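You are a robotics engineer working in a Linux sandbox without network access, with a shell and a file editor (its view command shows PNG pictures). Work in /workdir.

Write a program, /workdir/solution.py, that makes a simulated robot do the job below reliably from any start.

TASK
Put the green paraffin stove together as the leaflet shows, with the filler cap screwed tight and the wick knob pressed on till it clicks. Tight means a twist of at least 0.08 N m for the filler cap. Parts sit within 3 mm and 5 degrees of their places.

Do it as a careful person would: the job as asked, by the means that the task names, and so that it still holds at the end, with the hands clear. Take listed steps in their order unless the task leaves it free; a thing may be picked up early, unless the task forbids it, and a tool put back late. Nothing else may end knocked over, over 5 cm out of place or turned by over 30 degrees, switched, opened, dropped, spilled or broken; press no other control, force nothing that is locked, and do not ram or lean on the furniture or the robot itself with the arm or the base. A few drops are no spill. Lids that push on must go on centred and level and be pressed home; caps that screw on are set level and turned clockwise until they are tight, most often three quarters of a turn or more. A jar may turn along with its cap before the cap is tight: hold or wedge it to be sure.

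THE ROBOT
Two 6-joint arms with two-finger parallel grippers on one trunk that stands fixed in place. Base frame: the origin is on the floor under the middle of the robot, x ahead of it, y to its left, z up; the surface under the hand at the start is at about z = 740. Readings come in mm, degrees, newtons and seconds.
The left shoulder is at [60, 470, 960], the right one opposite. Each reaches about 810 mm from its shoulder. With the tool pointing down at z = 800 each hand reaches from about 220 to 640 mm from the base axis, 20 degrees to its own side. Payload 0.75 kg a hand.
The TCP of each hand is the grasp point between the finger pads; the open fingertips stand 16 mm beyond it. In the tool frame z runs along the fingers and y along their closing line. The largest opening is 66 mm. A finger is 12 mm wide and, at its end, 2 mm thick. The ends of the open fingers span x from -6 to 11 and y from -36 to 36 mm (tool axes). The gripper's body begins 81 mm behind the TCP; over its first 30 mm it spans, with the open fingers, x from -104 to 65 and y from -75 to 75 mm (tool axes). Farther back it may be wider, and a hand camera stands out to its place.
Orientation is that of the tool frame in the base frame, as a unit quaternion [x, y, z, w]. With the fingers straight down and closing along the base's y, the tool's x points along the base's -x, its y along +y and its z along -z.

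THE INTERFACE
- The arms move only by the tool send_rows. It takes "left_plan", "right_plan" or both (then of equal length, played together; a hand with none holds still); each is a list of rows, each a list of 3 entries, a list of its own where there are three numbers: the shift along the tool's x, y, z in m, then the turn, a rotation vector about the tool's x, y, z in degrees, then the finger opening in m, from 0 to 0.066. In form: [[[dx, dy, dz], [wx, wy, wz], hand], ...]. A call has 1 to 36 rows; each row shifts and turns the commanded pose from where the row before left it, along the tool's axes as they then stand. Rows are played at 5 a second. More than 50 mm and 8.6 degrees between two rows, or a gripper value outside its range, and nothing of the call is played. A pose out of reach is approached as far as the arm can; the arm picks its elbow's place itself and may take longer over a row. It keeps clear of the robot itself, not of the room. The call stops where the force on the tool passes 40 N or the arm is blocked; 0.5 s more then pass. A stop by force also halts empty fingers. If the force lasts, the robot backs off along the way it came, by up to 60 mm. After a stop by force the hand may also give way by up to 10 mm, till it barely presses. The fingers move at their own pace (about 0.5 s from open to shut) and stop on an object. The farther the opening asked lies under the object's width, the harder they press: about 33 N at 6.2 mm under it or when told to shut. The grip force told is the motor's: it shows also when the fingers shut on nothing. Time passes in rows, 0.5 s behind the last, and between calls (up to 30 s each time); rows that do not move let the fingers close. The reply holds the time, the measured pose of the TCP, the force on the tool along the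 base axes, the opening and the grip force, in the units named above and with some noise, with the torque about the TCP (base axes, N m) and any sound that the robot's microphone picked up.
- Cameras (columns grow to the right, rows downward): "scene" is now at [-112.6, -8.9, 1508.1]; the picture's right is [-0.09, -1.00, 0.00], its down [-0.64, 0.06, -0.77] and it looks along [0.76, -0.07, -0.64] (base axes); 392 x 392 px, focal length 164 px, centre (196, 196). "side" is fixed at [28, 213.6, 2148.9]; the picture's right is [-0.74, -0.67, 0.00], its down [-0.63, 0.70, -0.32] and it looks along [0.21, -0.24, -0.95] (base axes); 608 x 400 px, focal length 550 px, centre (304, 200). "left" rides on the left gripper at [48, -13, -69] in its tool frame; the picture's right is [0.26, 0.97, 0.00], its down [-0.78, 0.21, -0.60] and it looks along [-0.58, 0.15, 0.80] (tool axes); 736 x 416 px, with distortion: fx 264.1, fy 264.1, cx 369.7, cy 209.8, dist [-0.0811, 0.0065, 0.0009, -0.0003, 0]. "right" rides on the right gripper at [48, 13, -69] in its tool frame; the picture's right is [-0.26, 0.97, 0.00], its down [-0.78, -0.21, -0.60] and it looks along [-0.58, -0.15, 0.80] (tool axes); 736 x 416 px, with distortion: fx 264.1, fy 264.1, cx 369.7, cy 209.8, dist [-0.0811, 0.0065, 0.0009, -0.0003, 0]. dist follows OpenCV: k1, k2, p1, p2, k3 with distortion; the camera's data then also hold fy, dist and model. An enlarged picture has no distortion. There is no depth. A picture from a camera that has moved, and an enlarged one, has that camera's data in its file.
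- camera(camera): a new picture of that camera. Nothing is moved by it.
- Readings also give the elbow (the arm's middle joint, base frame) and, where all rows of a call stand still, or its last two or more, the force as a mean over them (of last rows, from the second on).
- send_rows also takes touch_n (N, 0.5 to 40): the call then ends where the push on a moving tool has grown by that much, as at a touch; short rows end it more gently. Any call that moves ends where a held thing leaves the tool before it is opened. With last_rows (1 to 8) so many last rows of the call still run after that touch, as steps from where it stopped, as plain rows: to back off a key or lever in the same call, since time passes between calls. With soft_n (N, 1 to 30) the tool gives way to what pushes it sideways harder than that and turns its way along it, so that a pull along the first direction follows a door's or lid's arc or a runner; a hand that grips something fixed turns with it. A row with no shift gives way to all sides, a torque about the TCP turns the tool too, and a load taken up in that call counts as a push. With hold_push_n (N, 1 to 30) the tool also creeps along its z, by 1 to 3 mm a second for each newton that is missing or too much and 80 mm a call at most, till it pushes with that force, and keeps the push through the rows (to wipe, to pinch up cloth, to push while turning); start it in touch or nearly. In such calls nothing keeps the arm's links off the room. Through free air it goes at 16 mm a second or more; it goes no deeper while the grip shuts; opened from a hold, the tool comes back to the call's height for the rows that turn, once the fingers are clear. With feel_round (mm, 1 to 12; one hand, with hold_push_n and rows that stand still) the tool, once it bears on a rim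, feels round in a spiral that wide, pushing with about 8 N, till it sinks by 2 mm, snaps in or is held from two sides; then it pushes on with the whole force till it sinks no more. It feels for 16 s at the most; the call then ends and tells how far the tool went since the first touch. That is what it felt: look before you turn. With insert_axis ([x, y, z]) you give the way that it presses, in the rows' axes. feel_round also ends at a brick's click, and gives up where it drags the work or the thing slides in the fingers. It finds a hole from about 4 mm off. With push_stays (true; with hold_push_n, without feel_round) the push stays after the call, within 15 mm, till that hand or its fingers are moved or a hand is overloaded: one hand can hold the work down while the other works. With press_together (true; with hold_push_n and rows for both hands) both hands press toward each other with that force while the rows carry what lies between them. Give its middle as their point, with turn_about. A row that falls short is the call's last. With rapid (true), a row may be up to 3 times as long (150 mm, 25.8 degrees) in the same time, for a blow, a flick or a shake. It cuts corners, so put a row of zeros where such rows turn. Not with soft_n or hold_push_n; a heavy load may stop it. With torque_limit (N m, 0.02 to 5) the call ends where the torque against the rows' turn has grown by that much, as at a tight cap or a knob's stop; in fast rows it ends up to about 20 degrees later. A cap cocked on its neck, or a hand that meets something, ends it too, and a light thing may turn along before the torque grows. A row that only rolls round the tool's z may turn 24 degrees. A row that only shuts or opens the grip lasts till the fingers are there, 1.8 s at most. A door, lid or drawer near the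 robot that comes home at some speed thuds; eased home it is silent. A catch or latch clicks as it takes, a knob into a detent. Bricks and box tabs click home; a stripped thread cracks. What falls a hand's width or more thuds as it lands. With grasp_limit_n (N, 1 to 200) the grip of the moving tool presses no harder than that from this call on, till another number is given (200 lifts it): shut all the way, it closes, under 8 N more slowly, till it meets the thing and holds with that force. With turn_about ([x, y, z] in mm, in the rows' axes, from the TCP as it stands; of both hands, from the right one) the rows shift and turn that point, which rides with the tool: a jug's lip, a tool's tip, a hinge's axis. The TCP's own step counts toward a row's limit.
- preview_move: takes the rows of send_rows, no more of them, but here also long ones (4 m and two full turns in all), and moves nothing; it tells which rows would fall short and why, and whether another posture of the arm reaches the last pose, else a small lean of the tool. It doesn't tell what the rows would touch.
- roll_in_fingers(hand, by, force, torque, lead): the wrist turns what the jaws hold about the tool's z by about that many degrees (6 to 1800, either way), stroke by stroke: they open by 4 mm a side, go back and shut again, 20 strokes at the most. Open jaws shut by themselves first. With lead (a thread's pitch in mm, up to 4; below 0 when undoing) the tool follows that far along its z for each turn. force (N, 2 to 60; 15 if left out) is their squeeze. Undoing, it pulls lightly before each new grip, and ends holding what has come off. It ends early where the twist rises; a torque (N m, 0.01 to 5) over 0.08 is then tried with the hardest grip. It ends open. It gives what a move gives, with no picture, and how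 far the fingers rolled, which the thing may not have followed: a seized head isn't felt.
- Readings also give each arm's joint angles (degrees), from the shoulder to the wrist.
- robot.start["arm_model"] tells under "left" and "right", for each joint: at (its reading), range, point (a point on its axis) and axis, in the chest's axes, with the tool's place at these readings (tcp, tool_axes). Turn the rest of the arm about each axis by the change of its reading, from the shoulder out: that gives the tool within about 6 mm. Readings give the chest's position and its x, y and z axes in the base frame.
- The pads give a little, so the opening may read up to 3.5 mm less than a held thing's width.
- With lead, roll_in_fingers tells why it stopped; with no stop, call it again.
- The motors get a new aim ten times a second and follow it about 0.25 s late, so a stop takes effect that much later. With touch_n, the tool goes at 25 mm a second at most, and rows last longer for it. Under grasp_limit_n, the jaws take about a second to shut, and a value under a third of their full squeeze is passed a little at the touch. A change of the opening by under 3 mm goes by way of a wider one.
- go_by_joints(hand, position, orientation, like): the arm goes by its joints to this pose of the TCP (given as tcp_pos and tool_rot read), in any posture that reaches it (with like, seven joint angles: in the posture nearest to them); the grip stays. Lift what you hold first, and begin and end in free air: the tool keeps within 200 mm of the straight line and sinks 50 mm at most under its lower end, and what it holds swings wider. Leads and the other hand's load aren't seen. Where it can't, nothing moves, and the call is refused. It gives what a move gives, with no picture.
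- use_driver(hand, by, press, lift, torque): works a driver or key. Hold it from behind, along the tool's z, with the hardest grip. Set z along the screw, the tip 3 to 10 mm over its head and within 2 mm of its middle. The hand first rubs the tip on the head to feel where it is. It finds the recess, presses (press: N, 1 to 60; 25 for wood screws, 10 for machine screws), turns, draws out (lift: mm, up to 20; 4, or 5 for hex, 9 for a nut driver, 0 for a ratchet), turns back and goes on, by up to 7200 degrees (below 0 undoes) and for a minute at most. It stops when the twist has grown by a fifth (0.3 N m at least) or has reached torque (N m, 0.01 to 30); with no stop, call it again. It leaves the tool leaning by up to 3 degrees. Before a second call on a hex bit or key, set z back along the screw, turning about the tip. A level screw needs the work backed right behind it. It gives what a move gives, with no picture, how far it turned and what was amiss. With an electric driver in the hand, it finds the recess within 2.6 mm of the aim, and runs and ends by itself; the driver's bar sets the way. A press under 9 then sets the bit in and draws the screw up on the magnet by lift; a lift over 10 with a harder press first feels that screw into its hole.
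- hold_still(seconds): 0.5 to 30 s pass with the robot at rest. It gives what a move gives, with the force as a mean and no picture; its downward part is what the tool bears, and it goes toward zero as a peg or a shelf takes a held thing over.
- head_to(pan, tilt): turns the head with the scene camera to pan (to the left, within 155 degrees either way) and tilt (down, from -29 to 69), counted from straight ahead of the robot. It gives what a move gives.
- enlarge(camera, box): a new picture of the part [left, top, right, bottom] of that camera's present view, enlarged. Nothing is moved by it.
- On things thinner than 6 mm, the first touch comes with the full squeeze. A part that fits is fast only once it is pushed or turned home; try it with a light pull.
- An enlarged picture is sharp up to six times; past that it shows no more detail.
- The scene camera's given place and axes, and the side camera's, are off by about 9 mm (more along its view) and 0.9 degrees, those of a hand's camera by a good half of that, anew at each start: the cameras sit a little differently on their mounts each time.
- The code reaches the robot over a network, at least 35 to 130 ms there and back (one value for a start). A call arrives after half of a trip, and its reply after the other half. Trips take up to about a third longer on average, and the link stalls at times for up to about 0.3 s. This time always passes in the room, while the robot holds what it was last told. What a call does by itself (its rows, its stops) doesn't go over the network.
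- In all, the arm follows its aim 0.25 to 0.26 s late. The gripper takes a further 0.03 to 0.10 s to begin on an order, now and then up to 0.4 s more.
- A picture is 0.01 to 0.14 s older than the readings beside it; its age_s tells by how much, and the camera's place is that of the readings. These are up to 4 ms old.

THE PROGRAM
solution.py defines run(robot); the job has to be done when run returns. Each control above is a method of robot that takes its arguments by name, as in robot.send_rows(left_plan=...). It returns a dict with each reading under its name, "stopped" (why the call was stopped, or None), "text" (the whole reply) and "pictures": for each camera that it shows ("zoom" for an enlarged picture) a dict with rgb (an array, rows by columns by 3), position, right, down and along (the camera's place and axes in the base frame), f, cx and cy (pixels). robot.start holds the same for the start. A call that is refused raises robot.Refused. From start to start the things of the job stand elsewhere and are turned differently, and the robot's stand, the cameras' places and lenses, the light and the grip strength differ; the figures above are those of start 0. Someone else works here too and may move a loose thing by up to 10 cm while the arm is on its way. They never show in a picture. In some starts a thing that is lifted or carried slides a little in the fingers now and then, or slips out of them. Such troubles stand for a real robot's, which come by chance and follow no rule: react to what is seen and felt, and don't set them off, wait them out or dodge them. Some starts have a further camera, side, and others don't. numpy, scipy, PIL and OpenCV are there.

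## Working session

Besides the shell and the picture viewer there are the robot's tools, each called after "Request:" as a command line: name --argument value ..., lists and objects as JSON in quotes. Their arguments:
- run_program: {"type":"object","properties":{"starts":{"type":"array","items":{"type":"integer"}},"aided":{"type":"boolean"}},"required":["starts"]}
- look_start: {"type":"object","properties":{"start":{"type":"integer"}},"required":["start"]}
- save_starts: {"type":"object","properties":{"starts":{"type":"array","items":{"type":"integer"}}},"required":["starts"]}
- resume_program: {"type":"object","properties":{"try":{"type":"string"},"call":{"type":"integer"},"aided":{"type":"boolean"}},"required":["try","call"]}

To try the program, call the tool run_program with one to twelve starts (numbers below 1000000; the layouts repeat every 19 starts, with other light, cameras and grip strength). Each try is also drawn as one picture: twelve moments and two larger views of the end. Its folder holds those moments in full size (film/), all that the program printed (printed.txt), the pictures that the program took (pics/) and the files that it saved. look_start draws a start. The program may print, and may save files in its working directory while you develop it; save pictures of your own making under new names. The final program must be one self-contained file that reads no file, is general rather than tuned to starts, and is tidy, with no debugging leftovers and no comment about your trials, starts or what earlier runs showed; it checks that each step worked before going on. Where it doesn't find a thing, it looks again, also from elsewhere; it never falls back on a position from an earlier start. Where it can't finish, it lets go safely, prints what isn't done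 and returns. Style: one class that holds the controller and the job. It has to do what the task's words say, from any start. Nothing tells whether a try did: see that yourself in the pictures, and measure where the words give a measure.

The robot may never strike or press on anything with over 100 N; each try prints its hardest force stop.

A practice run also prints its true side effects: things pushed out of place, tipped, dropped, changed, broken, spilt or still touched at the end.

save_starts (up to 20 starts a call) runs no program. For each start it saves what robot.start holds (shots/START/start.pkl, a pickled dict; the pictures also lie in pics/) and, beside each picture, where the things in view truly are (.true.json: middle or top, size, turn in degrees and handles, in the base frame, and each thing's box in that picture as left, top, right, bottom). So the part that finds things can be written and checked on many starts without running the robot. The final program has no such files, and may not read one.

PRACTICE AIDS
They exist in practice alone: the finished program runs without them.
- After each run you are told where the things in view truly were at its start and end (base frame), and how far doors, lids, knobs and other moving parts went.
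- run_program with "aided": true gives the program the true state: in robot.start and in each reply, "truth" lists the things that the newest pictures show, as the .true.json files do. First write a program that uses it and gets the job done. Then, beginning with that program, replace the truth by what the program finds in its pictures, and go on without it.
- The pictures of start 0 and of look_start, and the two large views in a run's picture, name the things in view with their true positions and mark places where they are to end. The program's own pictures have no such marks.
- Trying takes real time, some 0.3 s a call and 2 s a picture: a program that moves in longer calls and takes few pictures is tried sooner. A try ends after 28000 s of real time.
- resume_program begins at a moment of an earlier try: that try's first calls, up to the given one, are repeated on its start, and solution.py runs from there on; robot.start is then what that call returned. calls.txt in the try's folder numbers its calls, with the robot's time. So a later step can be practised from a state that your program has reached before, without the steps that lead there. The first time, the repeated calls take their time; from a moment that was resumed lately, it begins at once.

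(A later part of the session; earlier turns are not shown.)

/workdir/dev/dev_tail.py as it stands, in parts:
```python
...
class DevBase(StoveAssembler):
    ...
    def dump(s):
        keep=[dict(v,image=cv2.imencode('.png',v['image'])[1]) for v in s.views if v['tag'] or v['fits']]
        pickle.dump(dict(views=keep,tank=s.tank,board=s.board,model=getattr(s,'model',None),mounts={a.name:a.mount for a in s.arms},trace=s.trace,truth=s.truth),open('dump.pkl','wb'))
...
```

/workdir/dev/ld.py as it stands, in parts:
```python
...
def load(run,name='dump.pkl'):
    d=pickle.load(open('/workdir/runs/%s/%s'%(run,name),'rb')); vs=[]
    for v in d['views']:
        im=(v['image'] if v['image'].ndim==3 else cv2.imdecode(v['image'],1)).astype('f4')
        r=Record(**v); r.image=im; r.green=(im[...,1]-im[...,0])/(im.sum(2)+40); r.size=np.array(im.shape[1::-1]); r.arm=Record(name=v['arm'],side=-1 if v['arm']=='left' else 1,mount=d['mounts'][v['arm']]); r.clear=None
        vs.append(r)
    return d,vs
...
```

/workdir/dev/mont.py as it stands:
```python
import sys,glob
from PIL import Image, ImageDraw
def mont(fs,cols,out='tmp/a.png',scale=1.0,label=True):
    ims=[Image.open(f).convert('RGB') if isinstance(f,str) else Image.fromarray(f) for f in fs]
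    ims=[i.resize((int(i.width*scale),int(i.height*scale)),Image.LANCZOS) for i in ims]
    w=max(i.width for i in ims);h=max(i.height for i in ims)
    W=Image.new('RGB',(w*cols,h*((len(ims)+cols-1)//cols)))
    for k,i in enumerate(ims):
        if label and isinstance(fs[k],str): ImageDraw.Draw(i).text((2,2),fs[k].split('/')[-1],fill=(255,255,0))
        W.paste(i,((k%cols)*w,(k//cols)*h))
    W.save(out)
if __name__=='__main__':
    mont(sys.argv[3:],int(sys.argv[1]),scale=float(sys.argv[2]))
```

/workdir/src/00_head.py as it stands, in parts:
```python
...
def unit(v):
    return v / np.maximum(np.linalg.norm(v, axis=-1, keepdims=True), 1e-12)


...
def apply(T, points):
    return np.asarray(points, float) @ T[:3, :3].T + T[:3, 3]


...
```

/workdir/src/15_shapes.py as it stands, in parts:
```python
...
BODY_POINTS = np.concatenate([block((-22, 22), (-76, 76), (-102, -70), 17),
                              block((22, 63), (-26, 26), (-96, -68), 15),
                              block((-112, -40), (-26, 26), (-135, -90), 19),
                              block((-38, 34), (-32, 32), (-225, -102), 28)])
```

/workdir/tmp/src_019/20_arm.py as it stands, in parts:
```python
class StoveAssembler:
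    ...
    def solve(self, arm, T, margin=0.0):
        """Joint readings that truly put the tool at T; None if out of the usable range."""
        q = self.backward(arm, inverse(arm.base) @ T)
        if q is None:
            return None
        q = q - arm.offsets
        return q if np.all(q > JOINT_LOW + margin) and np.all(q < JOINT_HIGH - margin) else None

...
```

Request:
run_program --starts '[0,3,9,12,18,5,6]' --aided true

```text
start 0: the program ran to its end; ended at 868 s after 436 calls; force stops 0; side effects: none; picture: runs/021_start0/film.png
truly, at the start (base frame, mm): narrow burner sleeve middle [353.0, 226.0, 791.0], turned -135.0 degrees; wide burner sleeve middle [344.0, 310.0, 789.0], turned -172.0 degrees; flame spreader middle [573.0, -147.0, 764.0], turned -104.0 degrees; heat shield middle [557.0, -292.0, 791.0], turned 112.0 degrees; stove post middle [330.0, -345.0, 808.0], turned -90.0 degrees; stove post middle [385.0, -345.0, 808.0], turned -90.0 degrees; stove post middle [440.0, -345.0, 808.0], turned -90.0 degrees; pot support middle [527.0, 206.0, 763.0], turned 7.0 degrees; filler cap middle [282.0, -330.0, 759.0], turned -73.0 degrees; wick knob middle [392.0, -376.0, 761.0], turned 85.0 degrees; stove tank middle [425.0, -30.0, 796.0], turned -90.0 degrees; stove work board middle [445.0, -30.0, 756.0], turned -90.0 degrees
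truly, at the end (base frame, mm): narrow burner sleeve middle [425.0, -30.0, 865.0], turned 56.0 degrees; wide burner sleeve middle [389.0, 241.0, 789.0], turned -173.0 degrees; flame spreader middle [573.0, -147.0, 764.0], turned -104.0 degrees; heat shield middle [557.0, -292.0, 791.0], turned 112.0 degrees; stove post middle [330.0, -345.0, 808.0], turned -90.0 degrees; stove post middle [385.0, -345.0, 808.0], turned -90.0 degrees; stove post middle [320.0, -218.0, 758.0], turned 60.0 degrees; pot support middle [527.0, 206.0, 763.0], turned 7.0 degrees; filler cap middle [282.0, -330.0, 759.0], turned -73.0 degrees; wick knob middle [392.0, -376.0, 761.0], turned 85.0 degrees
narrow sleeve: the narrow sleeve isn't in the fingers
narrow sleeve: the narrow sleeve isn't in the fingers
narrow sleeve: the narrow sleeve isn't in the fingers
narrow sleeve: the narrow sleeve isn't in the fingers
post: the post isn't in the fingers
post: the post is no longer where it was seen
post: the post is no longer where it was seen
post: the post is no longer where it was seen
post: the post is no longer where it was seen
post: the post is no longer where it was seen
post: the post is no longer where it was seen
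post: the post isn't in the fingers

start 3: the program ran to its end; ended at 290 s after 195 calls; force stops 0; side effects: none; picture: runs/021_start3/film.png
truly, at the start (base frame, mm): narrow burner sleeve middle [570.0, 147.0, 791.0], turned 177.0 degrees; wide burner sleeve middle [307.0, 249.0, 789.0], turned 1.0 degrees; flame spreader middle [429.0, -161.0, 764.0], turned 108.0 degrees; heat shield middle [567.0, -140.0, 791.0], turned 171.0 degrees; stove post middle [330.0, -245.0, 808.0], turned -90.0 degrees; stove post middle [385.0, -245.0, 808.0], turned -90.0 degrees; stove post middle [440.0, -245.0, 808.0], turned -90.0 degrees; pot support middle [509.0, 374.0, 763.0], turned -56.0 degrees; filler cap middle [360.0, -129.0, 759.0], turned 96.0 degrees; wick knob middle [521.0, -236.0, 761.0], turned 94.0 degrees; stove tank middle [425.0, 70.0, 796.0], turned -90.0 degrees; stove work board middle [445.0, 70.0, 756.0], turned -90.0 degrees
truly, at the end (base frame, mm): narrow burner sleeve middle [570.0, 147.0, 791.0], turned 177.0 degrees; wide burner sleeve middle [425.0, 70.0, 863.0], turned 60.0 degrees; flame spreader middle [429.0, -161.0, 764.0], turned 108.0 degrees; heat shield middle [567.0, -140.0, 791.0], turned 171.0 degrees; stove post middle [389.0, 8.0, 868.0], turned -89.0 degrees; stove post middle [385.0, -245.0, 808.0], turned -90.0 degrees; stove post middle [440.0, -245.0, 808.0], turned -90.0 degrees; pot support middle [509.0, 374.0, 763.0], turned -56.0 degrees; filler cap middle [360.0, -129.0, 759.0], turned 96.0 degrees; wick knob middle [521.0, -236.0, 761.0], turned 94.0 degrees

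start 9: the program ran to its end; ended at 595 s after 315 calls; force stops 0; side effects: none; picture: runs/021_start9/film.png
truly, at the start (base frame, mm): narrow burner sleeve middle [624.0, 293.0, 791.0], turned -159.0 degrees; wide burner sleeve middle [380.0, 487.0, 789.0], turned 125.0 degrees; flame spreader middle [329.0, -66.0, 764.0], turned -84.0 degrees; heat shield middle [594.0, 40.0, 791.0], turned 178.0 degrees; stove post middle [380.0, -45.0, 808.0], turned -90.0 degrees; stove post middle [435.0, -45.0, 808.0], turned -90.0 degrees; stove post middle [490.0, -45.0, 808.0], turned -90.0 degrees; pot support middle [562.0, 568.0, 763.0], turned 26.0 degrees; filler cap middle [624.0, 219.0, 759.0], turned 110.0 degrees; wick knob middle [330.0, 105.0, 761.0], turned 39.0 degrees; stove tank middle [475.0, 270.0, 796.0], turned -90.0 degrees; stove work board middle [495.0, 270.0, 756.0], turned -90.0 degrees
truly, at the end (base frame, mm): narrow burner sleeve middle [475.0, 270.0, 865.0], turned -14.0 degrees; wide burner sleeve middle [380.0, 487.0, 789.0], turned 125.0 degrees; flame spreader middle [329.0, -66.0, 764.0], turned -84.0 degrees; heat shield middle [594.0, 40.0, 791.0], turned 178.0 degrees; stove post middle [439.0, 207.0, 868.0], turned 43.0 degrees; stove post middle [435.0, -45.0, 808.0], turned -90.0 degrees; stove post middle [490.0, -45.0, 808.0], turned -90.0 degrees; pot support middle [562.0, 568.0, 763.0], turned 26.0 degrees; filler cap middle [624.0, 219.0, 759.0], turned 110.0 degrees; wick knob middle [517.0, 198.0, 828.0], turned 48.0 degrees; stove tank middle [475.0, 270.0, 796.0], turned -90.0 degrees
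post: the post is no longer where it was seen
post: the post is no longer where it was seen
post: the post is no longer where it was seen
post: the post is no longer where it was seen

start 12: the program ran to its end; ended at 402 s after 263 calls; force stops 0; side effects: none; picture: runs/021_start12/film.png
truly, at the start (base frame, mm): narrow burner sleeve middle [380.0, 190.0, 791.0], turned 83.0 degrees; wide burner sleeve middle [517.0, 179.0, 789.0], turned -97.0 degrees; flame spreader middle [326.0, 55.0, 764.0], turned 91.0 degrees; heat shield middle [547.0, -159.0, 791.0], turned -172.0 degrees; stove post middle [380.0, -295.0, 808.0], turned -90.0 degrees; stove post middle [435.0, -295.0, 808.0], turned -90.0 degrees; stove post middle [490.0, -295.0, 808.0], turned -90.0 degrees; pot support middle [589.0, 328.0, 763.0], turned 91.0 degrees; filler cap middle [448.0, -154.0, 759.0], turned 106.0 degrees; wick knob middle [435.0, -258.0, 761.0], turned -79.0 degrees; stove tank middle [475.0, 20.0, 796.0], turned -90.0 degrees; stove work board middle [495.0, 20.0, 756.0], turned -90.0 degrees
truly, at the end (base frame, mm): narrow burner sleeve middle [380.0, 190.0, 791.0], turned 83.0 degrees; wide burner sleeve middle [475.0, 19.0, 863.0], turned -90.0 degrees; flame spreader middle [326.0, 55.0, 764.0], turned 91.0 degrees; heat shield middle [547.0, -159.0, 791.0], turned -172.0 degrees; stove post middle [438.0, -43.0, 868.0], turned 42.0 degrees; stove post middle [435.0, -295.0, 808.0], turned -90.0 degrees; stove post middle [490.0, -295.0, 808.0], turned -90.0 degrees; pot support middle [589.0, 328.0, 763.0], turned 91.0 degrees; filler cap middle [448.0, -154.0, 759.0], turned 106.0 degrees; wick knob middle [435.0, -258.0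, 761.0], turned -79.0 degrees
post: the right arm was stopped: stopped in row 3 (right hand): the held thing left the tool; the commanded pose is now the measured one

start 18: the program ran to its end; ended at 718 s after 412 calls; force stops 0; side effects: none; picture: runs/021_start18/film.png
truly, at the start (base frame, mm): narrow burner sleeve middle [326.0, -16.0, 791.0], turned -10.0 degrees; wide burner sleeve middle [343.0, 237.0, 789.0], turned 110.0 degrees; flame spreader middle [356.0, -214.0, 764.0], turned -35.0 degrees; heat shield middle [570.0, -206.0, 791.0], turned 81.0 degrees; stove post middle [380.0, -345.0, 808.0], turned -90.0 degrees; stove post middle [435.0, -345.0, 808.0], turned -90.0 degrees; stove post middle [490.0, -345.0, 808.0], turned -90.0 degrees; pot support middle [552.0, 272.0, 763.0], turned 139.0 degrees; filler cap middle [314.0, -83.0, 754.0], turned 152.0 degrees; wick knob middle [485.0, -189.0, 761.0], turned -116.0 degrees; stove tank middle [475.0, -30.0, 796.0], turned -90.0 degrees; stove work board middle [495.0, -30.0, 756.0], turned -90.0 degrees
truly, at the end (base frame, mm): narrow burner sleeve middle [326.0, -16.0, 791.0], turned -10.0 degrees; wide burner sleeve middle [343.0, 237.0, 789.0], turned 110.0 degrees; flame spreader middle [356.0, -214.0, 764.0], turned -35.0 degrees; heat shield middle [570.0, -206.0, 791.0], turned 81.0 degrees; stove post middle [380.0, -345.0, 808.0], turned -90.0 degrees; stove post middle [435.0, -345.0, 808.0], turned -90.0 degrees; stove post middle [490.0, -345.0, 808.0], turned -90.0 degrees; pot support middle [552.0, 272.0, 763.0], turned 139.0 degrees; filler cap middle [314.0, -83.0, 754.0], turned 152.0 degrees; wick knob middle [485.0, -189.0,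 761.0], turned -116.0 degrees
filler cap: the filler cap isn't in the fingers
filler cap: the filler cap isn't in the fingers
filler cap: the filler cap isn't in the fingers
filler cap: the filler cap isn't in the fingers
filler cap: the filler cap isn't in the fingers
filler cap: the filler cap isn't in the fingers
filler cap: the filler cap isn't in the fingers
filler cap: the filler cap isn't in the fingers
FAILED 0

start 5: the program ran to its end; ended at 434 s after 240 calls; force stops 0; side effects: none; picture: runs/021_start5/film.png
truly, at the start (base frame, mm): narrow burner sleeve middle [359.0, 275.0, 791.0], turned -94.0 degrees; wide burner sleeve middle [295.0, 418.0, 789.0], turned 6.0 degrees; flame spreader middle [301.0, -126.0, 764.0], turned 153.0 degrees; heat shield middle [571.0, -147.0, 791.0], turned 169.0 degrees; stove post middle [330.0, -195.0, 808.0], turned -90.0 degrees; stove post middle [385.0, -195.0, 808.0], turned -90.0 degrees; stove post middle [440.0, -195.0, 808.0], turned -90.0 degrees; pot support middle [450.0, 440.0, 763.0], turned 171.0 degrees; filler cap middle [577.0, 73.0, 759.0], turned -4.0 degrees; wick knob middle [286.0, 129.0, 761.0], turned 19.0 degrees; stove tank middle [425.0, 120.0, 796.0], turned -90.0 degrees; stove work board middle [445.0, 120.0, 756.0], turned -90.0 degrees
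truly, at the end (base frame, mm): narrow burner sleeve middle [359.0, 275.0, 791.0], turned -94.0 degrees; wide burner sleeve middle [295.0, 418.0, 789.0], turned 6.0 degrees; flame spreader middle [301.0, -126.0, 764.0], turned 153.0 degrees; heat shield middle [571.0, -147.0, 791.0], turned 169.0 degrees; stove post middle [330.0, -195.0, 808.0], turned -90.0 degrees; stove post middle [385.0, -195.0, 808.0], turned -90.0 degrees; stove post middle [440.0, -195.0, 808.0], turned -90.0 degrees; pot support middle [450.0, 440.0, 763.0], turned 171.0 degrees; filler cap middle [342.0, 120.0, 823.0], turned -52.0 degrees; wick knob middle [465.0, 47.0, 828.0], turned -29.0 degrees

start 6: the program ran to its end; ended at 458 s after 240 calls; force stops 0; side effects: none; picture: runs/021_start6/film.png
truly, at the start (base frame, mm): narrow burner sleeve middle [285.0, 190.0, 791.0], turned 35.0 degrees; wide burner sleeve middle [297.0, 333.0, 789.0], turned -170.0 degrees; flame spreader middle [534.0, -281.0, 764.0], turned -120.0 degrees; heat shield middle [525.0, -185.0, 791.0], turned -90.0 degrees; stove post middle [330.0, -295.0, 808.0], turned -90.0 degrees; stove post middle [385.0, -295.0, 808.0], turned -90.0 degrees; stove post middle [440.0, -295.0, 808.0], turned -90.0 degrees; pot support middle [529.0, 326.0, 763.0], turned 172.0 degrees; filler cap middle [277.0, 13.0, 759.0], turned 131.0 degrees; wick knob middle [582.0, 10.0, 761.0], turned 70.0 degrees; stove tank middle [425.0, 20.0, 796.0], turned -90.0 degrees; stove work board middle [445.0, 20.0, 756.0], turned -90.0 degrees
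truly, at the end (base frame, mm): narrow burner sleeve middle [285.0, 190.0, 791.0], turned 35.0 degrees; wide burner sleeve middle [297.0, 333.0, 789.0], turned -170.0 degrees; flame spreader middle [534.0, -281.0, 764.0], turned -120.0 degrees; heat shield middle [525.0, -185.0, 791.0], turned -90.0 degrees; stove post middle [330.0, -295.0, 808.0], turned -90.0 degrees; stove post middle [385.0, -295.0, 808.0], turned -90.0 degrees; stove post middle [440.0, -295.0, 808.0], turned -90.0 degrees; pot support middle [529.0, 326.0, 763.0], turned 172.0 degrees; filler cap middle [342.0, 22.0, 823.0], turned -129.0 degrees; wick knob middle [464.0, -52.0, 828.0], turned 74.0 degrees
```

```bash
cd /workdir; grep -v "step miss" runs/021_start18/log.txt | sed -n '/MARK part0/,$p' | head -36 | cut -c1-190; echo; grep -v "step miss" runs/021_start0/log.txt | head -60 | cut -c1-190
```

```text
[55 131] MARK part0 real 272
[74 174] LOCATE pot support False 9 [556.47 271.31 752.23] [ 0. -0.  1.] 
[74 174] LOCATE heat shield False 9 [ 573.08 -206.57  752.37] [-0.  0.  1.] 
[74 174] LOCATE wide sleeve False 9 [347.24 237.14 751.91] [-0. -0.  1.] 
[74 174] LOCATE flame spreader False 9 [ 358.96 -214.01  751.92] [-0. -0.  1.] 
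[74 174] LOCATE narrow sleeve False 9 [329.28 -16.13 751.92] [-0.  0.  1.] 
[74 174] LOCATE filler cap False 9 None 
[74 174] LOCATE wick knob False 9 [ 488.03 -189.46  751.96] [-0. -0.  1.] 
[74 174] LOCATE post False 9 [ 382.62 -345.69  751.97] [-0.  0.  1.] 
[74 174] LOCATE post False 9 [ 492.55 -346.    751.98] [-0.  0.  1.] 
[74 174] LOCATE post False 9 [ 437.54 -345.55  752.  ] [-0. -0.  1.] 
[74 174] LOCATE filler cap True 9 [314.91 -80.22 745.35] [ 0.36 -0.24  0.9 ] 0.45+0.47 0.45+0.48 0.45+0.42 0.63+0.28
[79 219] LOCATE filler cap True 2 [321.75 -82.21 747.08] [-0.52 -0.01  0.86] 0.53+0.85 0.53+0.85 0.53+0.86 0.53+0.50
[79 219] MARK survey real 505
[79 219] PICK filler cap right [-2.7  0.   7. ] 0 -53.3220507240373 at [321.75 -82.21 747.08] tilt 31 cost 15
[81 241] fit CAP pic 81 sup 0.71/74 d [ 0.1  0.3  0.3  0.   0.2 -0. ] tilt 31.3
[100 257] fit CAP pic 100 sup 0.69/74 d [ 0.   0.1  0.4  0.1  0.  -0. ] tilt 31.3
[109 265] TROUBLE the filler cap isn't in the fingers
[121 286] LOCATE filler cap True 2 [321.6  -83.11 747.76] [-0.51  0.04  0.86] 0.62+0.75 0.62+0.74 0.62+0.67 0.62+0.46
[121 286] PICK filler cap right [-2.7  0.   7. ] 0 49.470153409640325 at [321.6  -83.11 747.76] tilt 31 cost 17
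[123 302] fit CAP pic 123 sup 0.61/75 d [-0.4 -0.1  0.1 -0.2 -0.2 -0. ] tilt 30.6
[143 321] fit CAP pic 143 sup 0.60/74 d [ 0.1 -0.1  0.1 -0.1 -0.  -0. ] tilt 30.6
[152 329] TROUBLE the filler cap isn't in the fingers
[163 349] LOCATE filler cap True 2 [321.68 -82.98 748.18] [-0.52  0.01  0.85] 0.62+0.74 0.62+0.71 0.62+0.64 0.62+0.52
[163 349] PICK filler cap right [-2.7  0.   7. ] 0 -1.2153244096194362 at [321.68 -82.98 748.18] tilt 31 cost 15
[165 366] fit CAP pic 165 sup 0.71/75 d [-0.1 -0.1  0.2 -0.6  0.1 -0. ] tilt 31.6
[184 382] fit CAP pic 184 sup 0.69/74 d [-0.4  0.1 -0.1 -0.1  0.  -0. ] tilt 31.6
[193 390] TROUBLE the filler cap isn't in the fingers
[205 411] LOCATE filler cap True 2 [321.24 -82.92 747.33] [-0.51  0.04  0.86] 0.61+0.77 0.61+0.75 0.61+0.66 0.61+0.46
[205 411] PICK filler cap right [-2.7  0.   7. ] 0 49.8453305046976 at [321.24 -82.92 747.33] tilt 31 cost 16
[207 427] fit CAP pic 207 sup 0.63/75 d [-0.4 -0.1  0.1 -0.3 -0.1 -0. ] tilt 30.7
[227 445] fit CAP pic 227 sup 0.61/74 d [-0.1 -0.2  0.1 -0.  -0.  -0. ] tilt 30.7
[236 453] TROUBLE the filler cap isn't in the fingers
[248 474] LOCATE filler cap True 2 [321.42 -83.42 748.  ] [-0.51  0.04  0.86] 0.61+0.77 0.61+0.77 0.61+0.67 0.61+0.46
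[248 474] PICK filler cap right [-2.7  0.   7. ] 0 50.00943802414171 at [321.42 -83.42 748.  ] tilt 31 cost 16
[250 491] fit CAP pic 250 sup 0.62/74 d [ 0.2 -0.1 -0.1 -0.5 -0.1 -0. ] tilt 31.1

wall 00:40:03
[0 0] preset 0
[4 7] MARK survey real 12
[4 7] PICK narrow sleeve left [ 0.  0. 66.] 45 180.0 at [348.7  227.23 751.56] tilt 0 cost 17
[7 16] fit NARROW pic 7 sup 0.99/129 d [ 0.3 -0.4  0.1 -0.1 -0.  -0. ] tilt 0.1
[14 23] fit NARROW pic 14 sup 0.90/149 d [ 0.2  0.2  0.1 -0.  -0.   0. ] tilt 0.1
[26 33] held NARROW pic 26 sup 0.93/148 d [-0.1  0.   0.4  0.8 -0.   0. ] tilt 0.6
[26 33] picked width 41.0 33.1 grip [48.24 -0.9  60.7 ]
[26 33] MARK held2 real 61
[29 49] DROPPED narrow sleeve 80 10 over [330.99 181.17 751.7 ]
[36 56] MARK dropped2 real 106
[36 56] MARK part2 real 106
[40 64] LOCATE narrow sleeve True 2 [373.57 166.62 772.84] [-0.94  0.33  0.  ] 0.49+0.68 0.49+0.67 0.39+0.41 0.39+0.37
[40 64] PICK narrow sleeve left [ 0.  0. 66.] 55 0.0003472492272240046 at [373.57 166.62 772.84] tilt 90 cost 20
[42 88] fit NARROW pic 42 sup 0.87/163 d [ 0.4  0.3 -0.8 -0.   0.2  0. ] tilt 90.1
[51 95] fit NARROW pic 51 sup 0.83/106 d [-0.3 -0.1  0.1 -0.1  0.   0. ] tilt 90.2
[60 103] TROUBLE the narrow sleeve isn't in the fingers
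[72 123] LOCATE narrow sleeve True 2 [373.56 166.73 771.86] [-0.94  0.33  0.02] 0.52+0.60 0.52+0.59 0.29+0.24 0.29+0.20
[72 123] PICK narrow sleeve left [ 0.  0. 66.] 55 0.002060199586218182 at [373.56 166.73 771.86] tilt 89 cost 20
[74 146] fit NARROW pic 74 sup 0.83/163 d [ 0.2  0.2 -0.7  0.   0.7 -0. ] tilt 89.9
[91 160] fit NARROW pic 91 sup 0.81/162 d [-0.2 -0.1  0.1 -0.1  0.1  0. ] tilt 89.9
[100 167] TROUBLE the narrow sleeve isn't in the fingers
[112 188] LOCATE narrow sleeve True 2 [373.78 166.74 772.15] [-0.94  0.33  0.01] 0.52+0.69 0.52+0.71 0.28+0.28 0.28+0.24
[112 188] PICK narrow sleeve left [ 0.  0. 66.] 55 -0.02344180774063397 at [373.78 166.74 772.15] tilt 89 cost 20
[114 212] fit NARROW pic 114 sup 0.88/163 d [ 0.3  0.1 -0.3  0.2  0.5  0. ] tilt 89.9
[123 220] fit NARROW pic 123 sup 0.84/104 d [-0.1  0.1 -0.1 -0.   0.   0. ] tilt 89.9
[132 227] TROUBLE the narrow sleeve isn't in the fingers
[144 248] LOCATE narrow sleeve True 2 [373.75 166.93 772.02] [-0.94  0.33  0.02] 0.52+0.60 0.52+0.60 0.29+0.23 0.29+0.18
[144 248] PICK narrow sleeve left [ 0.  0. 66.] 55 0.0031058505353040366 at [373.75 166.93 772.02] tilt 89 cost 20
[146 272] fit NARROW pic 146 sup 0.85/162 d [0.8 0.2 0.1 0.  0.6 0. ] tilt 89.8
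[155 280] fit NARROW pic 155 sup 0.85/162 d [-0.9  0.1 -0.5  0.2 -0.   0. ] tilt 89.7
[164 288] TROUBLE the narrow sleeve isn't in the fingers
[175 307] LOCATE narrow sleeve True 2 [300.08 192.68 772.9 ] [ 0.94 -0.33  0.  ] 0.53+0.58 0.53+0.59 0.28+0.18 0.30+0.17
[175 307] PICK narrow sleeve left [ 0.  0. 66.] 55 -0.00029140671651580727 at [300.08 192.68 772.9 ] tilt 90 cost 10
[177 332] fit NARROW pic 177 sup 0.82/162 d [ 0.2 -0.2  0.4 -0.1  0.1  0. ] tilt 90.1
[186 341] fit NARROW pic 186 sup 0.84/79 d [ 0.3 -0.4  0.3  0.4  0.   0. ] tilt 90.1
[191 345] held NARROW pic 191 sup 0.88/87 d [-0.3  0.2 -0.9  0.   0.3 -0. ] tilt 90.1
[191 345] picked width 41.0 33.2 grip [58.1   0.58 52.94]
[191 345] MARK held2x real 689
[193 352] held NARROW pic 193 sup 0.94/88 d [-0.6 -0.1 -0.1 -0.1  0.  -0. ] tilt 0.5
[194 352] fit TANK pic 194 sup 0.76/85 d [ 0.1  0.1  0.   0.   0.  -0. ] tilt 0.0
[208 364] ENTER True [0.37 0.67 3.53] tilt 0.3
[210 366] SINK from [0.37 0.67 3.53] to [1.93 0.86 0.12] F [-3.0, 4.1, 6.0]
[211 366] held NARROW pic 211 sup 0.89/66 d [-0.4 -0.1  0.1 -0.1  0.9 -0. ] tilt 0.4
[211 366] HOME True clicked False [0.63 0.38 0.18]
[219 374] fit NARROW pic 219 sup 0.94/103 d [-0.9  0.4 -0.1 -0.3 -0.1 -0. ] tilt 0.1
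[220 374] fit TANK pic 220 sup 0.88/20 d [ 0.2  0.3  0.2  0.  -0.  -0.2] tilt 0.0
[220 374] INSPECT narrow sleeve [-0.1   0.34  0.11] tilt 0.1
[220 374] MOUNTED 2 True
[220 374] PICK post right [ 0.  0. 88.] 15 24.0 at [ 433.61 -344.83  751.65] tilt 0 cost 5
[223 384] fit POST pic 223 sup 0.86/102 d [ 0.5 -0.1 -0.4 -0.1 -0.   0. ] tilt 0.1
[232 393] fit POST pic 232 sup 0.85/102 d [0.2 0.2 0.2 0.  0.  0. ] tilt 0.1
[247 406] held POST pic 247 sup 0.89/121 d [ 0.3  0.   0.2  0.4 -0.7  0. ] tilt 0.8
[247 406] picked width 10.8 32.9 grip [24.05 -0.08 98.89]
[247 406] MARK held6 real 828
[249 413] DROPPED post 20 30 over [ 409.42 -239.13  751.7 ]
[256 420] MARK dropped6 real 849
[256 420] MARK part8 real 849
[260 427] LOCATE post True 2 [ 403.59 -244.91  759.21] [ 0.76  0.65 -0.02] 0.60+0.53 0.60+0.52 0.60+0.42 0.60+0.45
[260 427] PICK post right [ 0.  0. 88.] 90 0.0008569572153385009 at [ 403.59 -244.91  759.21] tilt 91 cost 6
```

```bash
cd /workdir; sed -n '/^\[79 219\] PICK/,/TROUBLE/p' runs/021_start18/log.txt | cut -c1-150 | tail -24;  sed -n '/^\[40 64\] PICK/,/TROUBLE/p' runs/021_start0/log.txt | cut -c1-150 | tail -17; python3 - <<'E'
import pickle,numpy as np
np.set_printoptions(precision=1,suppress=True,linewidth=170)
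for r,a,b in(('021_start18',99,110),('021_start0',50,61)):
    for t in pickle.load(open('/workdir/runs/%s/dump.pkl'%r,'rb'))['trace']:
        if a<=t['n']<=b and t['n']%3==1 or t['n']==b-1: print(t['n'],t['q'],t['F'],t['w'],t['g'],t['tool'][:3,3])
E
python3 dev/mont.py 2 0.8 runs/021_start18/o0081_CAP.jpg runs/021_start18/o0100_CAP.jpg runs/021_start0/o0042_NARROW.jpg runs/021_start0/o0051_NARROW.jpg
```

```text
[86 246]   step miss [-3.66  0.78 20.33] lag [ 1.43 -5.93  0.25  4.85  4.27 -4.68]
[87 247]   step miss [-3.86  0.68 20.13] lag [ 2.   -8.91  0.29  7.27  6.49 -7.02]
[88 248]   step miss [-3.87  0.45 19.92] lag [  2.57 -11.82   0.24   9.82   8.88  -9.4 ]
[89 249]   step miss [-3.97  0.24 19.72] lag [  3.14 -14.74   0.26  12.32  11.2  -11.81]
[90 250]   step miss [-4.27 -0.15 19.52] lag [  3.73 -17.69   0.4   14.76  13.49 -14.15]
[91 251]   step miss [-4.28 -0.37 19.21] lag [  4.3  -20.7    1.12  16.99  15.52 -16.48]
[92 251]   step miss [-4.39 -0.56 19.01] lag [  4.84 -23.72   1.55  19.26  17.5  -18.84]
[93 252]   step miss [-4.49 -0.67 18.8 ] lag [  5.4  -26.71   1.97  21.56  19.5  -21.23]
[94 253]   step miss [-0.74 -0.21  6.3 ] lag [  5.52 -27.78   2.03  22.26  20.19 -22.1 ]
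[95 254]   step miss [-1.4  -0.45 12.68] lag [  5.72 -29.72   2.09  23.82  21.65 -23.97]
[96 255]   step miss [-2.15 -0.65 18.97] lag [  5.99 -32.61   2.24  26.12  23.64 -26.72]
[97 256]   step miss [-2.7  -0.66 25.37] lag [  6.34 -36.43   2.49  29.23  26.24 -30.44]
[98 256]   step miss [-3.44 -0.85 31.76] lag [  6.76 -41.23   2.94  33.1   29.32 -35.09]
[99 257]   step miss [-4.19 -1.06 38.15] lag [  7.26 -47.02   3.58  37.77  32.95 -40.66]
[100 257] fit CAP pic 100 sup 0.69/74 d [ 0.   0.1  0.4  0.1  0.  -0. ] tilt 31.3
[101 258]   step miss [-4.08 -1.08 41.11] lag [  7.72 -53.24   4.22  42.97  36.81 -46.9 ]
[102 259]   step miss [-4.08 -1.19 41.  ] lag [  8.19 -59.43   4.84  48.19  40.73 -53.15]
[103 260]   step miss [-3.98 -1.2  40.9 ] lag [  8.64 -65.6    5.42  53.45  44.68 -59.49]
[104 261]   step miss [-3.98 -1.2  40.8 ] lag [  9.1  -71.74   5.99  58.7   48.62 -65.8 ]
[105 262]   step miss [-3.88 -1.3  40.7 ] lag [  9.53 -77.89   6.58  63.94  52.53 -72.11]
[106 262]   step miss [-3.89 -1.41 40.59] lag [  9.97 -84.     7.14  69.23  56.51 -78.45]
[107 263]   step miss [-3.9  -1.41 40.49] lag [ 10.38 -90.11   7.68  74.59  60.48 -84.86]
[108 264]   step miss [-3.9  -1.51 40.49] lag [ 10.79 -96.23   8.25  79.95  64.43 -91.27]
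[109 265] TROUBLE the filler cap isn't in the fingers
[44 90]   step miss [-2.11  1.14 -1.9 ] lag [ 0.07 -0.3   0.99  0.36 -0.15 -0.55]
[45 91]   step miss [-0.29 -0.84  0.46] lag [ 0.35 -0.26  0.84  0.77  0.2  -0.76]
[46 92]   step miss [ 0.54 -0.2   5.81] lag [ 0.19 -1.4   0.83  2.95  0.14 -3.49]
[47 93]   step miss [ 0.68 -0.56 11.82] lag [-0.09 -3.86  0.76  7.94 -0.31 -9.39]
[48 94]   step miss [ 0.73 -0.93 17.73] lag [  0.01  -7.42   0.04  16.84   0.38 -19.01]
[49 94]   step miss [ 0.78 -1.2  23.74] lag [  0.2  -12.19  -0.38  28.85   0.66 -31.95]
[50 95]   step miss [ 0.82 -1.67 29.74] lag [  0.36 -18.15  -0.88  43.98   0.85 -48.22]
[51 95] fit NARROW pic 51 sup 0.83/106 d [-0.3 -0.1  0.1 -0.1  0.   0. ] tilt 90.2
[52 96]   step miss [ 0.96 -1.91 33.07] lag [  0.47 -24.81  -1.39  60.71   0.59 -66.34]
[53 97]   step miss [ 1.07 -2.02 33.08] lag [  0.58 -31.45  -1.9   77.27   0.43 -84.28]
[54 97]   step miss [ 1.16 -2.12 33.17] lag [   0.66  -38.1    -2.45   93.97    0.27 -102.34]
[55 98]   step miss [ 1.15 -2.23 33.17] lag [   0.71  -44.76   -2.98  110.53    0.1  -120.27]
[56 99]   step miss [ 1.25 -2.33 33.17] lag [   0.76  -51.4    -3.54  127.13   -0.09 -138.24]
[57 100]   step miss [ 1.45 -2.23 33.27] lag [   0.76  -58.06   -4.11  143.74   -0.29 -156.27]
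[58 100]   step miss [ 1.45 -2.25 33.28] lag [   0.75  -64.72   -4.64  160.16   -0.51 -174.09]
[59 101]   step miss [ 1.55 -2.35 33.28] lag [   0.72  -71.37   -5.2   176.6    -0.73 -191.95]
[60 103] TROUBLE the narrow sleeve isn't in the fingers
103 [ 70.   29.5 106.1 -46.7  42.6 -77.4] [-0.4, -0.5, 2.2] 46.1 0.1 [306.3 -83.9 807.4]
106 [ 70.   29.6 106.1 -46.7  42.7 -77.4] [-0.1, -0.9, 2.2] 46.1 0.0 [306.4 -84.1 807.1]
109 [ 70.   29.6 106.2 -46.7  42.7 -77.4] [-0.6, -1.9, 1.6] 0.0 22.8 [306.4 -84.5 806.9]
52 [ 60.9  13.2 136.  -83.5  22.3 -58.4] [-3.7, 4.3, 3.5] 58.0 0.1 [302.7 189.9 816.4]
55 [ 60.9  13.2 136.  -83.6  22.2 -58.3] [-2.2, 3.3, 3.2] 58.0 0.1 [302.9 189.6 816.5]
58 [ 60.8  13.2 136.  -83.8  22.2 -58.1] [-3.4, 2.0, 3.6] 58.0 0.0 [303.2 189.6 816.6]
60 [ 60.8  13.3 135.9 -83.8  22.2 -58.2] [-1.8, 2.8, 3.7] 0.0 25.6 [303.6 189.  816.8]
```

View /workdir/tmp/a.png

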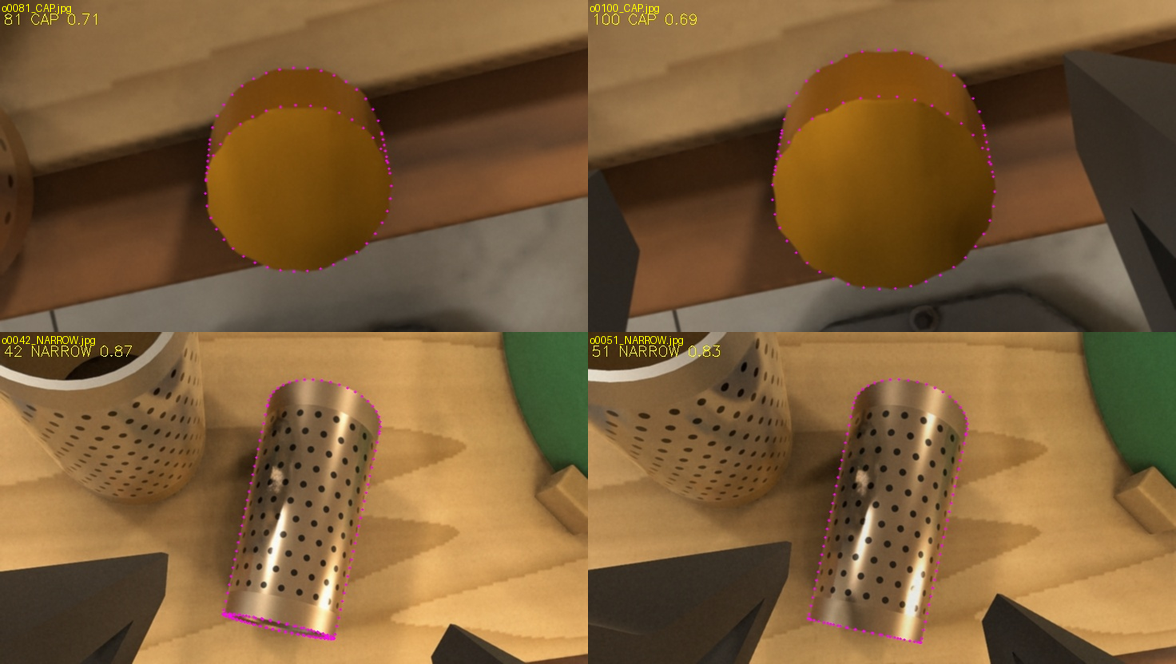

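```bash
cd /workdir; cat > tmp/b.py <<'E'
exec(open('dev/ld.py').read())
import json
np.set_printoptions(precision=0,suppress=True,linewidth=170)
for run in sorted(glob.glob('runs/0[12]*/dump.pkl')):
    d=pickle.load(open(run,'rb')); last=-9
    for t in d.get('trace',[]):
        if 'cmd' in t and np.abs(t['q']-t['cmd']).max()>7 and t['rows']:
            if t['n']>last+3:
                T=t['tool']; b=apply(T,BODY_POINTS); k=b[b[:,2]<900]; k=k[k[:,0].argmin()] if len(k) else None
                print(run[5:16],t['n'],t['arm'],'lag',t['q']-t['cmd'],'tcp',T[:3,3],'z',T[:3,2]*100,'x',T[:3,0]*100,'wrist',T[:3,3]-200*T[:3,2],'motor',apply(T,[-112,0,-112]),'cam',apply(T,[63,0,-82]))
            last=t['n']
j=json.load(open('start0/pics/000_scene.json')); print(j)
j=json.load(open('start0/pics/000_side.json')); print(j)
E
python3 tmp/b.py | cut -c1-260;  python3 dev/mont.py 2 1.6 shots/0/pics/000_scene.png shots/0/pics/000_side.png
```

```text
021_start0/ 47 left lag [-0. -4.  1.  8. -0. -9.] tcp [302. 191. 816.] z [ 55. -19. -82.] x [ 77. -27.  58.] wrist [193. 229. 979.] motor [155. 242. 843.] cam [306. 189. 919.]
021_start0/ 83 left lag [ 1. -2.  2.  7. -1. -7.] tcp [300. 192. 815.] z [ 54. -19. -82.] x [ 77. -28.  57.] wrist [193. 230. 980.] motor [153. 244. 844.] cam [305. 190. 918.]
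021_start0/ 119 left lag [ -0.  -4.   1.   8.  -0. -10.] tcp [303. 191. 816.] z [ 54. -19. -82.] x [ 77. -27.  57.] wrist [195. 229. 980.] motor [156. 243. 844.] cam [307. 190. 919.]
021_start0/ 151 left lag [ -0.  -4.  -0.  10.   0. -10.] tcp [300. 192. 817.] z [ 54. -19. -82.] x [ 78. -27.  57.] wrist [193. 231. 981.] motor [153. 244. 845.] cam [305. 191. 920.]
021_start0/ 297 right lag [-1. -1.  0.  2. -1. -9.] tcp [ 269. -186.  816.] z [ 58. -36. -73.] x [-69.  27. -68.] wrist [ 153. -115.  962.] motor [ 281. -176.  973.] cam [ 179. -140.  833.]
021_start0/ 422 right lag [-2. -8.  1.  5.  3. -9.] tcp [ 280. -195.  783.] z [ 59. -35. -73.] x [-63.  37. -69.] wrist [ 163. -125.  928.] motor [ 285. -197.  941.] cam [ 193. -143.  799.]
021_start18 87 right lag [ 2. -9.  0.  7.  6. -7.] tcp [306. -82. 810.] z [ 52.   1. -85.] x [85.  1. 52.] wrist [203. -85. 981.] motor [153. -85. 847.] cam [318. -83. 913.]
021_start18 130 right lag [ 2. -7. -0.  6.  7. -7.] tcp [308. -83. 808.] z [ 51.  -4. -86.] x [86. -7. 51.] wrist [207. -74. 981.] motor [155. -70. 848.] cam [320. -84. 911.]
021_start18 171 right lag [ 2. -9. -1.  8.  9. -8.] tcp [306. -82. 812.] z [ 52.  -1. -85.] x [85. -2. 52.] wrist [201. -81. 982.] motor [152. -79. 848.] cam [317. -83. 915.]
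021_start18 214 right lag [ 0. -8.  0.  7.  6. -9.] tcp [308. -83. 809.] z [ 50.  -4. -86.] x [86. -7. 51.] wrist [208. -76. 981.] motor [156. -72. 849.] cam [321. -85. 911.]
021_start18 256 right lag [  1.  -8.  -0.   8.   7. -10.] tcp [307. -83. 810.] z [ 51.  -3. -86.] x [86. -6. 51.] wrist [205. -76. 982.] motor [154. -72. 849.] cam [319. -84. 913.]
021_start18 298 right lag [  2.  -9.  -0.   8.   7. -10.] tcp [306. -82. 812.] z [ 53.   0. -85.] x [85.  0. 53.] wrist [201. -83. 981.] motor [152. -83. 848.] cam [316. -82. 915.]
021_start18 340 right lag [ 1. -7. -0.  6.  7. -6.] tcp [308. -83. 808.] z [ 50.  -4. -86.] x [86. -7. 51.] wrist [207. -74. 981.] motor [155. -70. 848.] cam [320. -84. 911.]
021_start18 382 right lag [ 2. -8. -1.  8.  8. -8.] tcp [307. -82. 810.] z [ 52.   0. -85.] x [85. -1. 52.] wrist [203. -82. 980.] motor [153. -81. 847.] cam [318. -83. 913.]
{'position': [-112.6, -8.9, 1508.1], 'right': [-0.0931, -0.9957, 0.0], 'down': [-0.6395, 0.0598, -0.7665], 'along': [0.7632, -0.0713, -0.6422], 'f': 163.9, 'cx': 196.0, 'cy': 196.0, 'age_s': 0.116}
{'position': [28.0, 213.6, 2148.9], 'right': [-0.7428, -0.6695, 0.0], 'down': [-0.6348, 0.7044, -0.3175], 'along': [0.2125, -0.2358, -0.9483], 'f': 549.5, 'cx': 304.0, 'cy': 200.0, 'age_s': 0.112}
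```

View /workdir/tmp/a.png

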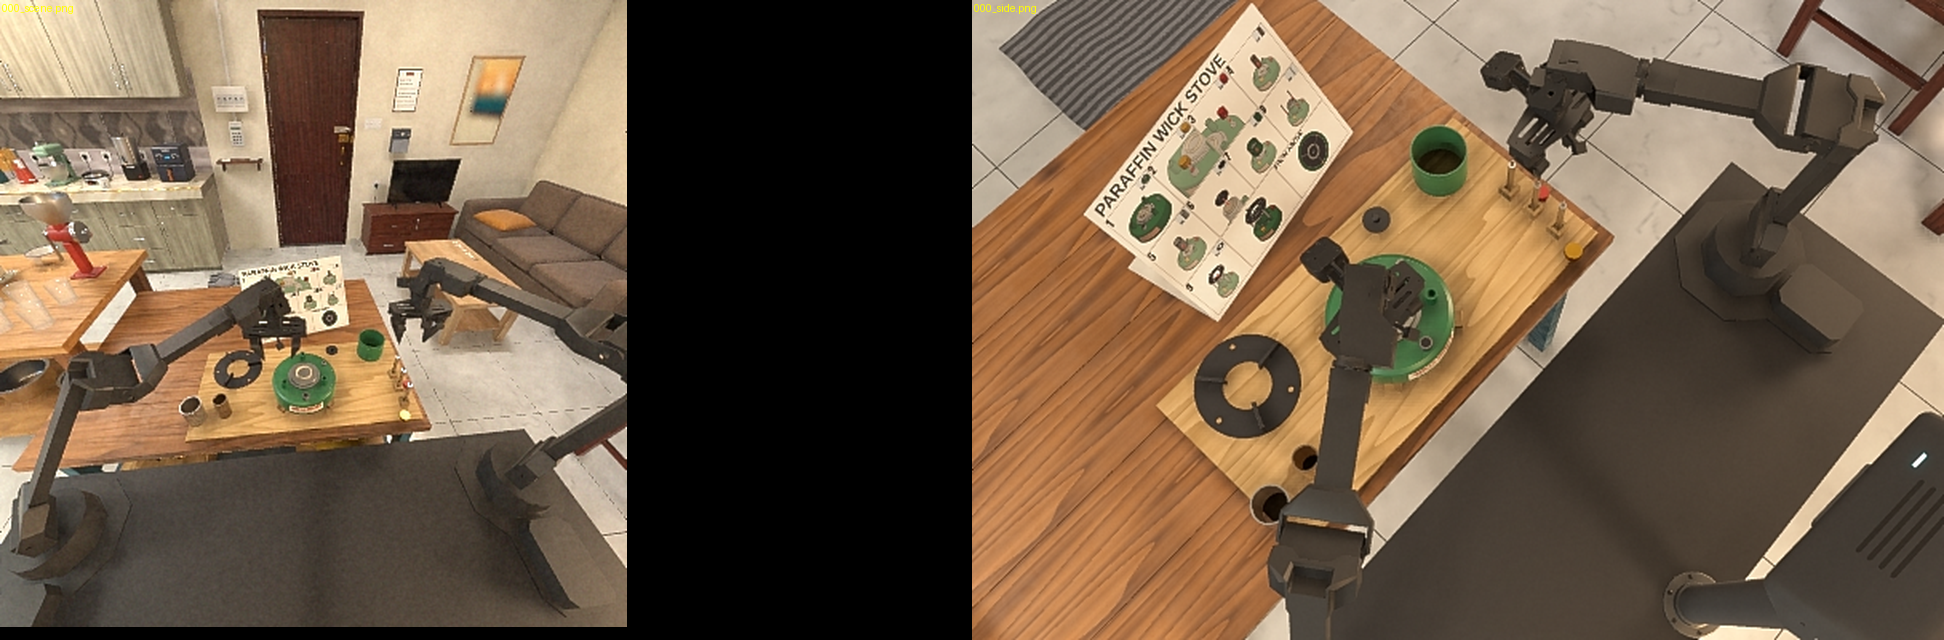

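```bash
cd /workdir; cat > tmp/b.py <<'E'
exec(open('dev/ld.py').read())
import json
np.set_printoptions(precision=0,suppress=True,linewidth=170)
A=np.zeros((3,3)); b=np.zeros(3)
for n,u in(('scene',(329.4,268.8)),('side',(475,102))):
    j=json.load(open('shots/0/pics/000_%s.json'%n)); d=unit(np.array(j['right'])*(u[0]-j['cx'])/j['f']+np.array(j['down'])*(u[1]-j['cy'])/j['f']+j['along']); P=np.eye(3)-np.outer(d,d); A+=P; b+=P@j['position']
print(np.linalg.solve(A,b))
def dist(T,X,Z):
    p=apply(T,BODY_POINTS); a,c=p[:,0]-X,p[:,2]-Z; return np.where((a>0)&(c>0),np.hypot(a,c),np.maximum(a,c)).min()
free=[];blk=[]
for run in sorted(glob.glob('runs/0[12]*/dump.pkl')):
    d=pickle.load(open(run,'rb')); last=-9
    for t in d.get('trace',[]):
        if 'cmd' in t and t['rows']:
            lag=np.abs(t['q']-t['cmd']).max()
            if lag>7: blk.append(t['tool'])
            elif lag<2.5: free.append(t['tool'])
for X,Z in((160,800),(160,810),(170,800),(170,810),(180,800),(180,810)):
    print(X,Z,'blocked',np.percentile([dist(T,X,Z) for T in blk],[0,5,20,50,80,95,100]),'free',np.sort([dist(T,X,Z) for T in free])[[0,2,5,10,20,40,80]])
L=np.array([np.abs(t['q']-t['cmd']) for run in sorted(glob.glob('runs/01[89]*/dump.pkl')) for t in pickle.load(open(run,'rb'))['trace']]); np.set_printoptions(precision=1); print(np.percentile(L,[99,99.9,100],axis=0))
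E
python3 tmp/b.py
```

```text
[ 177. -643.  793.]
160 800 blocked [15. 15. 25. 27. 28. 29. 30.] free [15. 18. 22. 26. 30. 35. 50.]
160 810 blocked [11. 13. 15. 17. 19. 19. 21.] free [10. 13. 15. 17. 20. 26. 40.]
170 800 blocked [ 7.  9. 25. 27. 28. 29. 30.] free [ 9. 12. 16. 23. 28. 32. 47.]
170 810 blocked [ 1.  3. 15. 17. 18. 19. 20.] free [ 0.  5.  9. 13. 19. 22. 39.]
180 800 blocked [-1.  1. 25. 27. 28. 29. 30.] free [ 0.  5. 10. 20. 27. 32. 47.]
180 810 blocked [-3. -1. 15. 17. 18. 19. 20.] free [-2. -1.  3. 11. 18. 22. 37.]
[[0.5 3.7 2.4 0.8 1.4 1. ]
 [1.  4.4 3.8 1.4 1.9 3.4]
 [1.6 5.1 4.5 1.8 2.3 4.3]]
```

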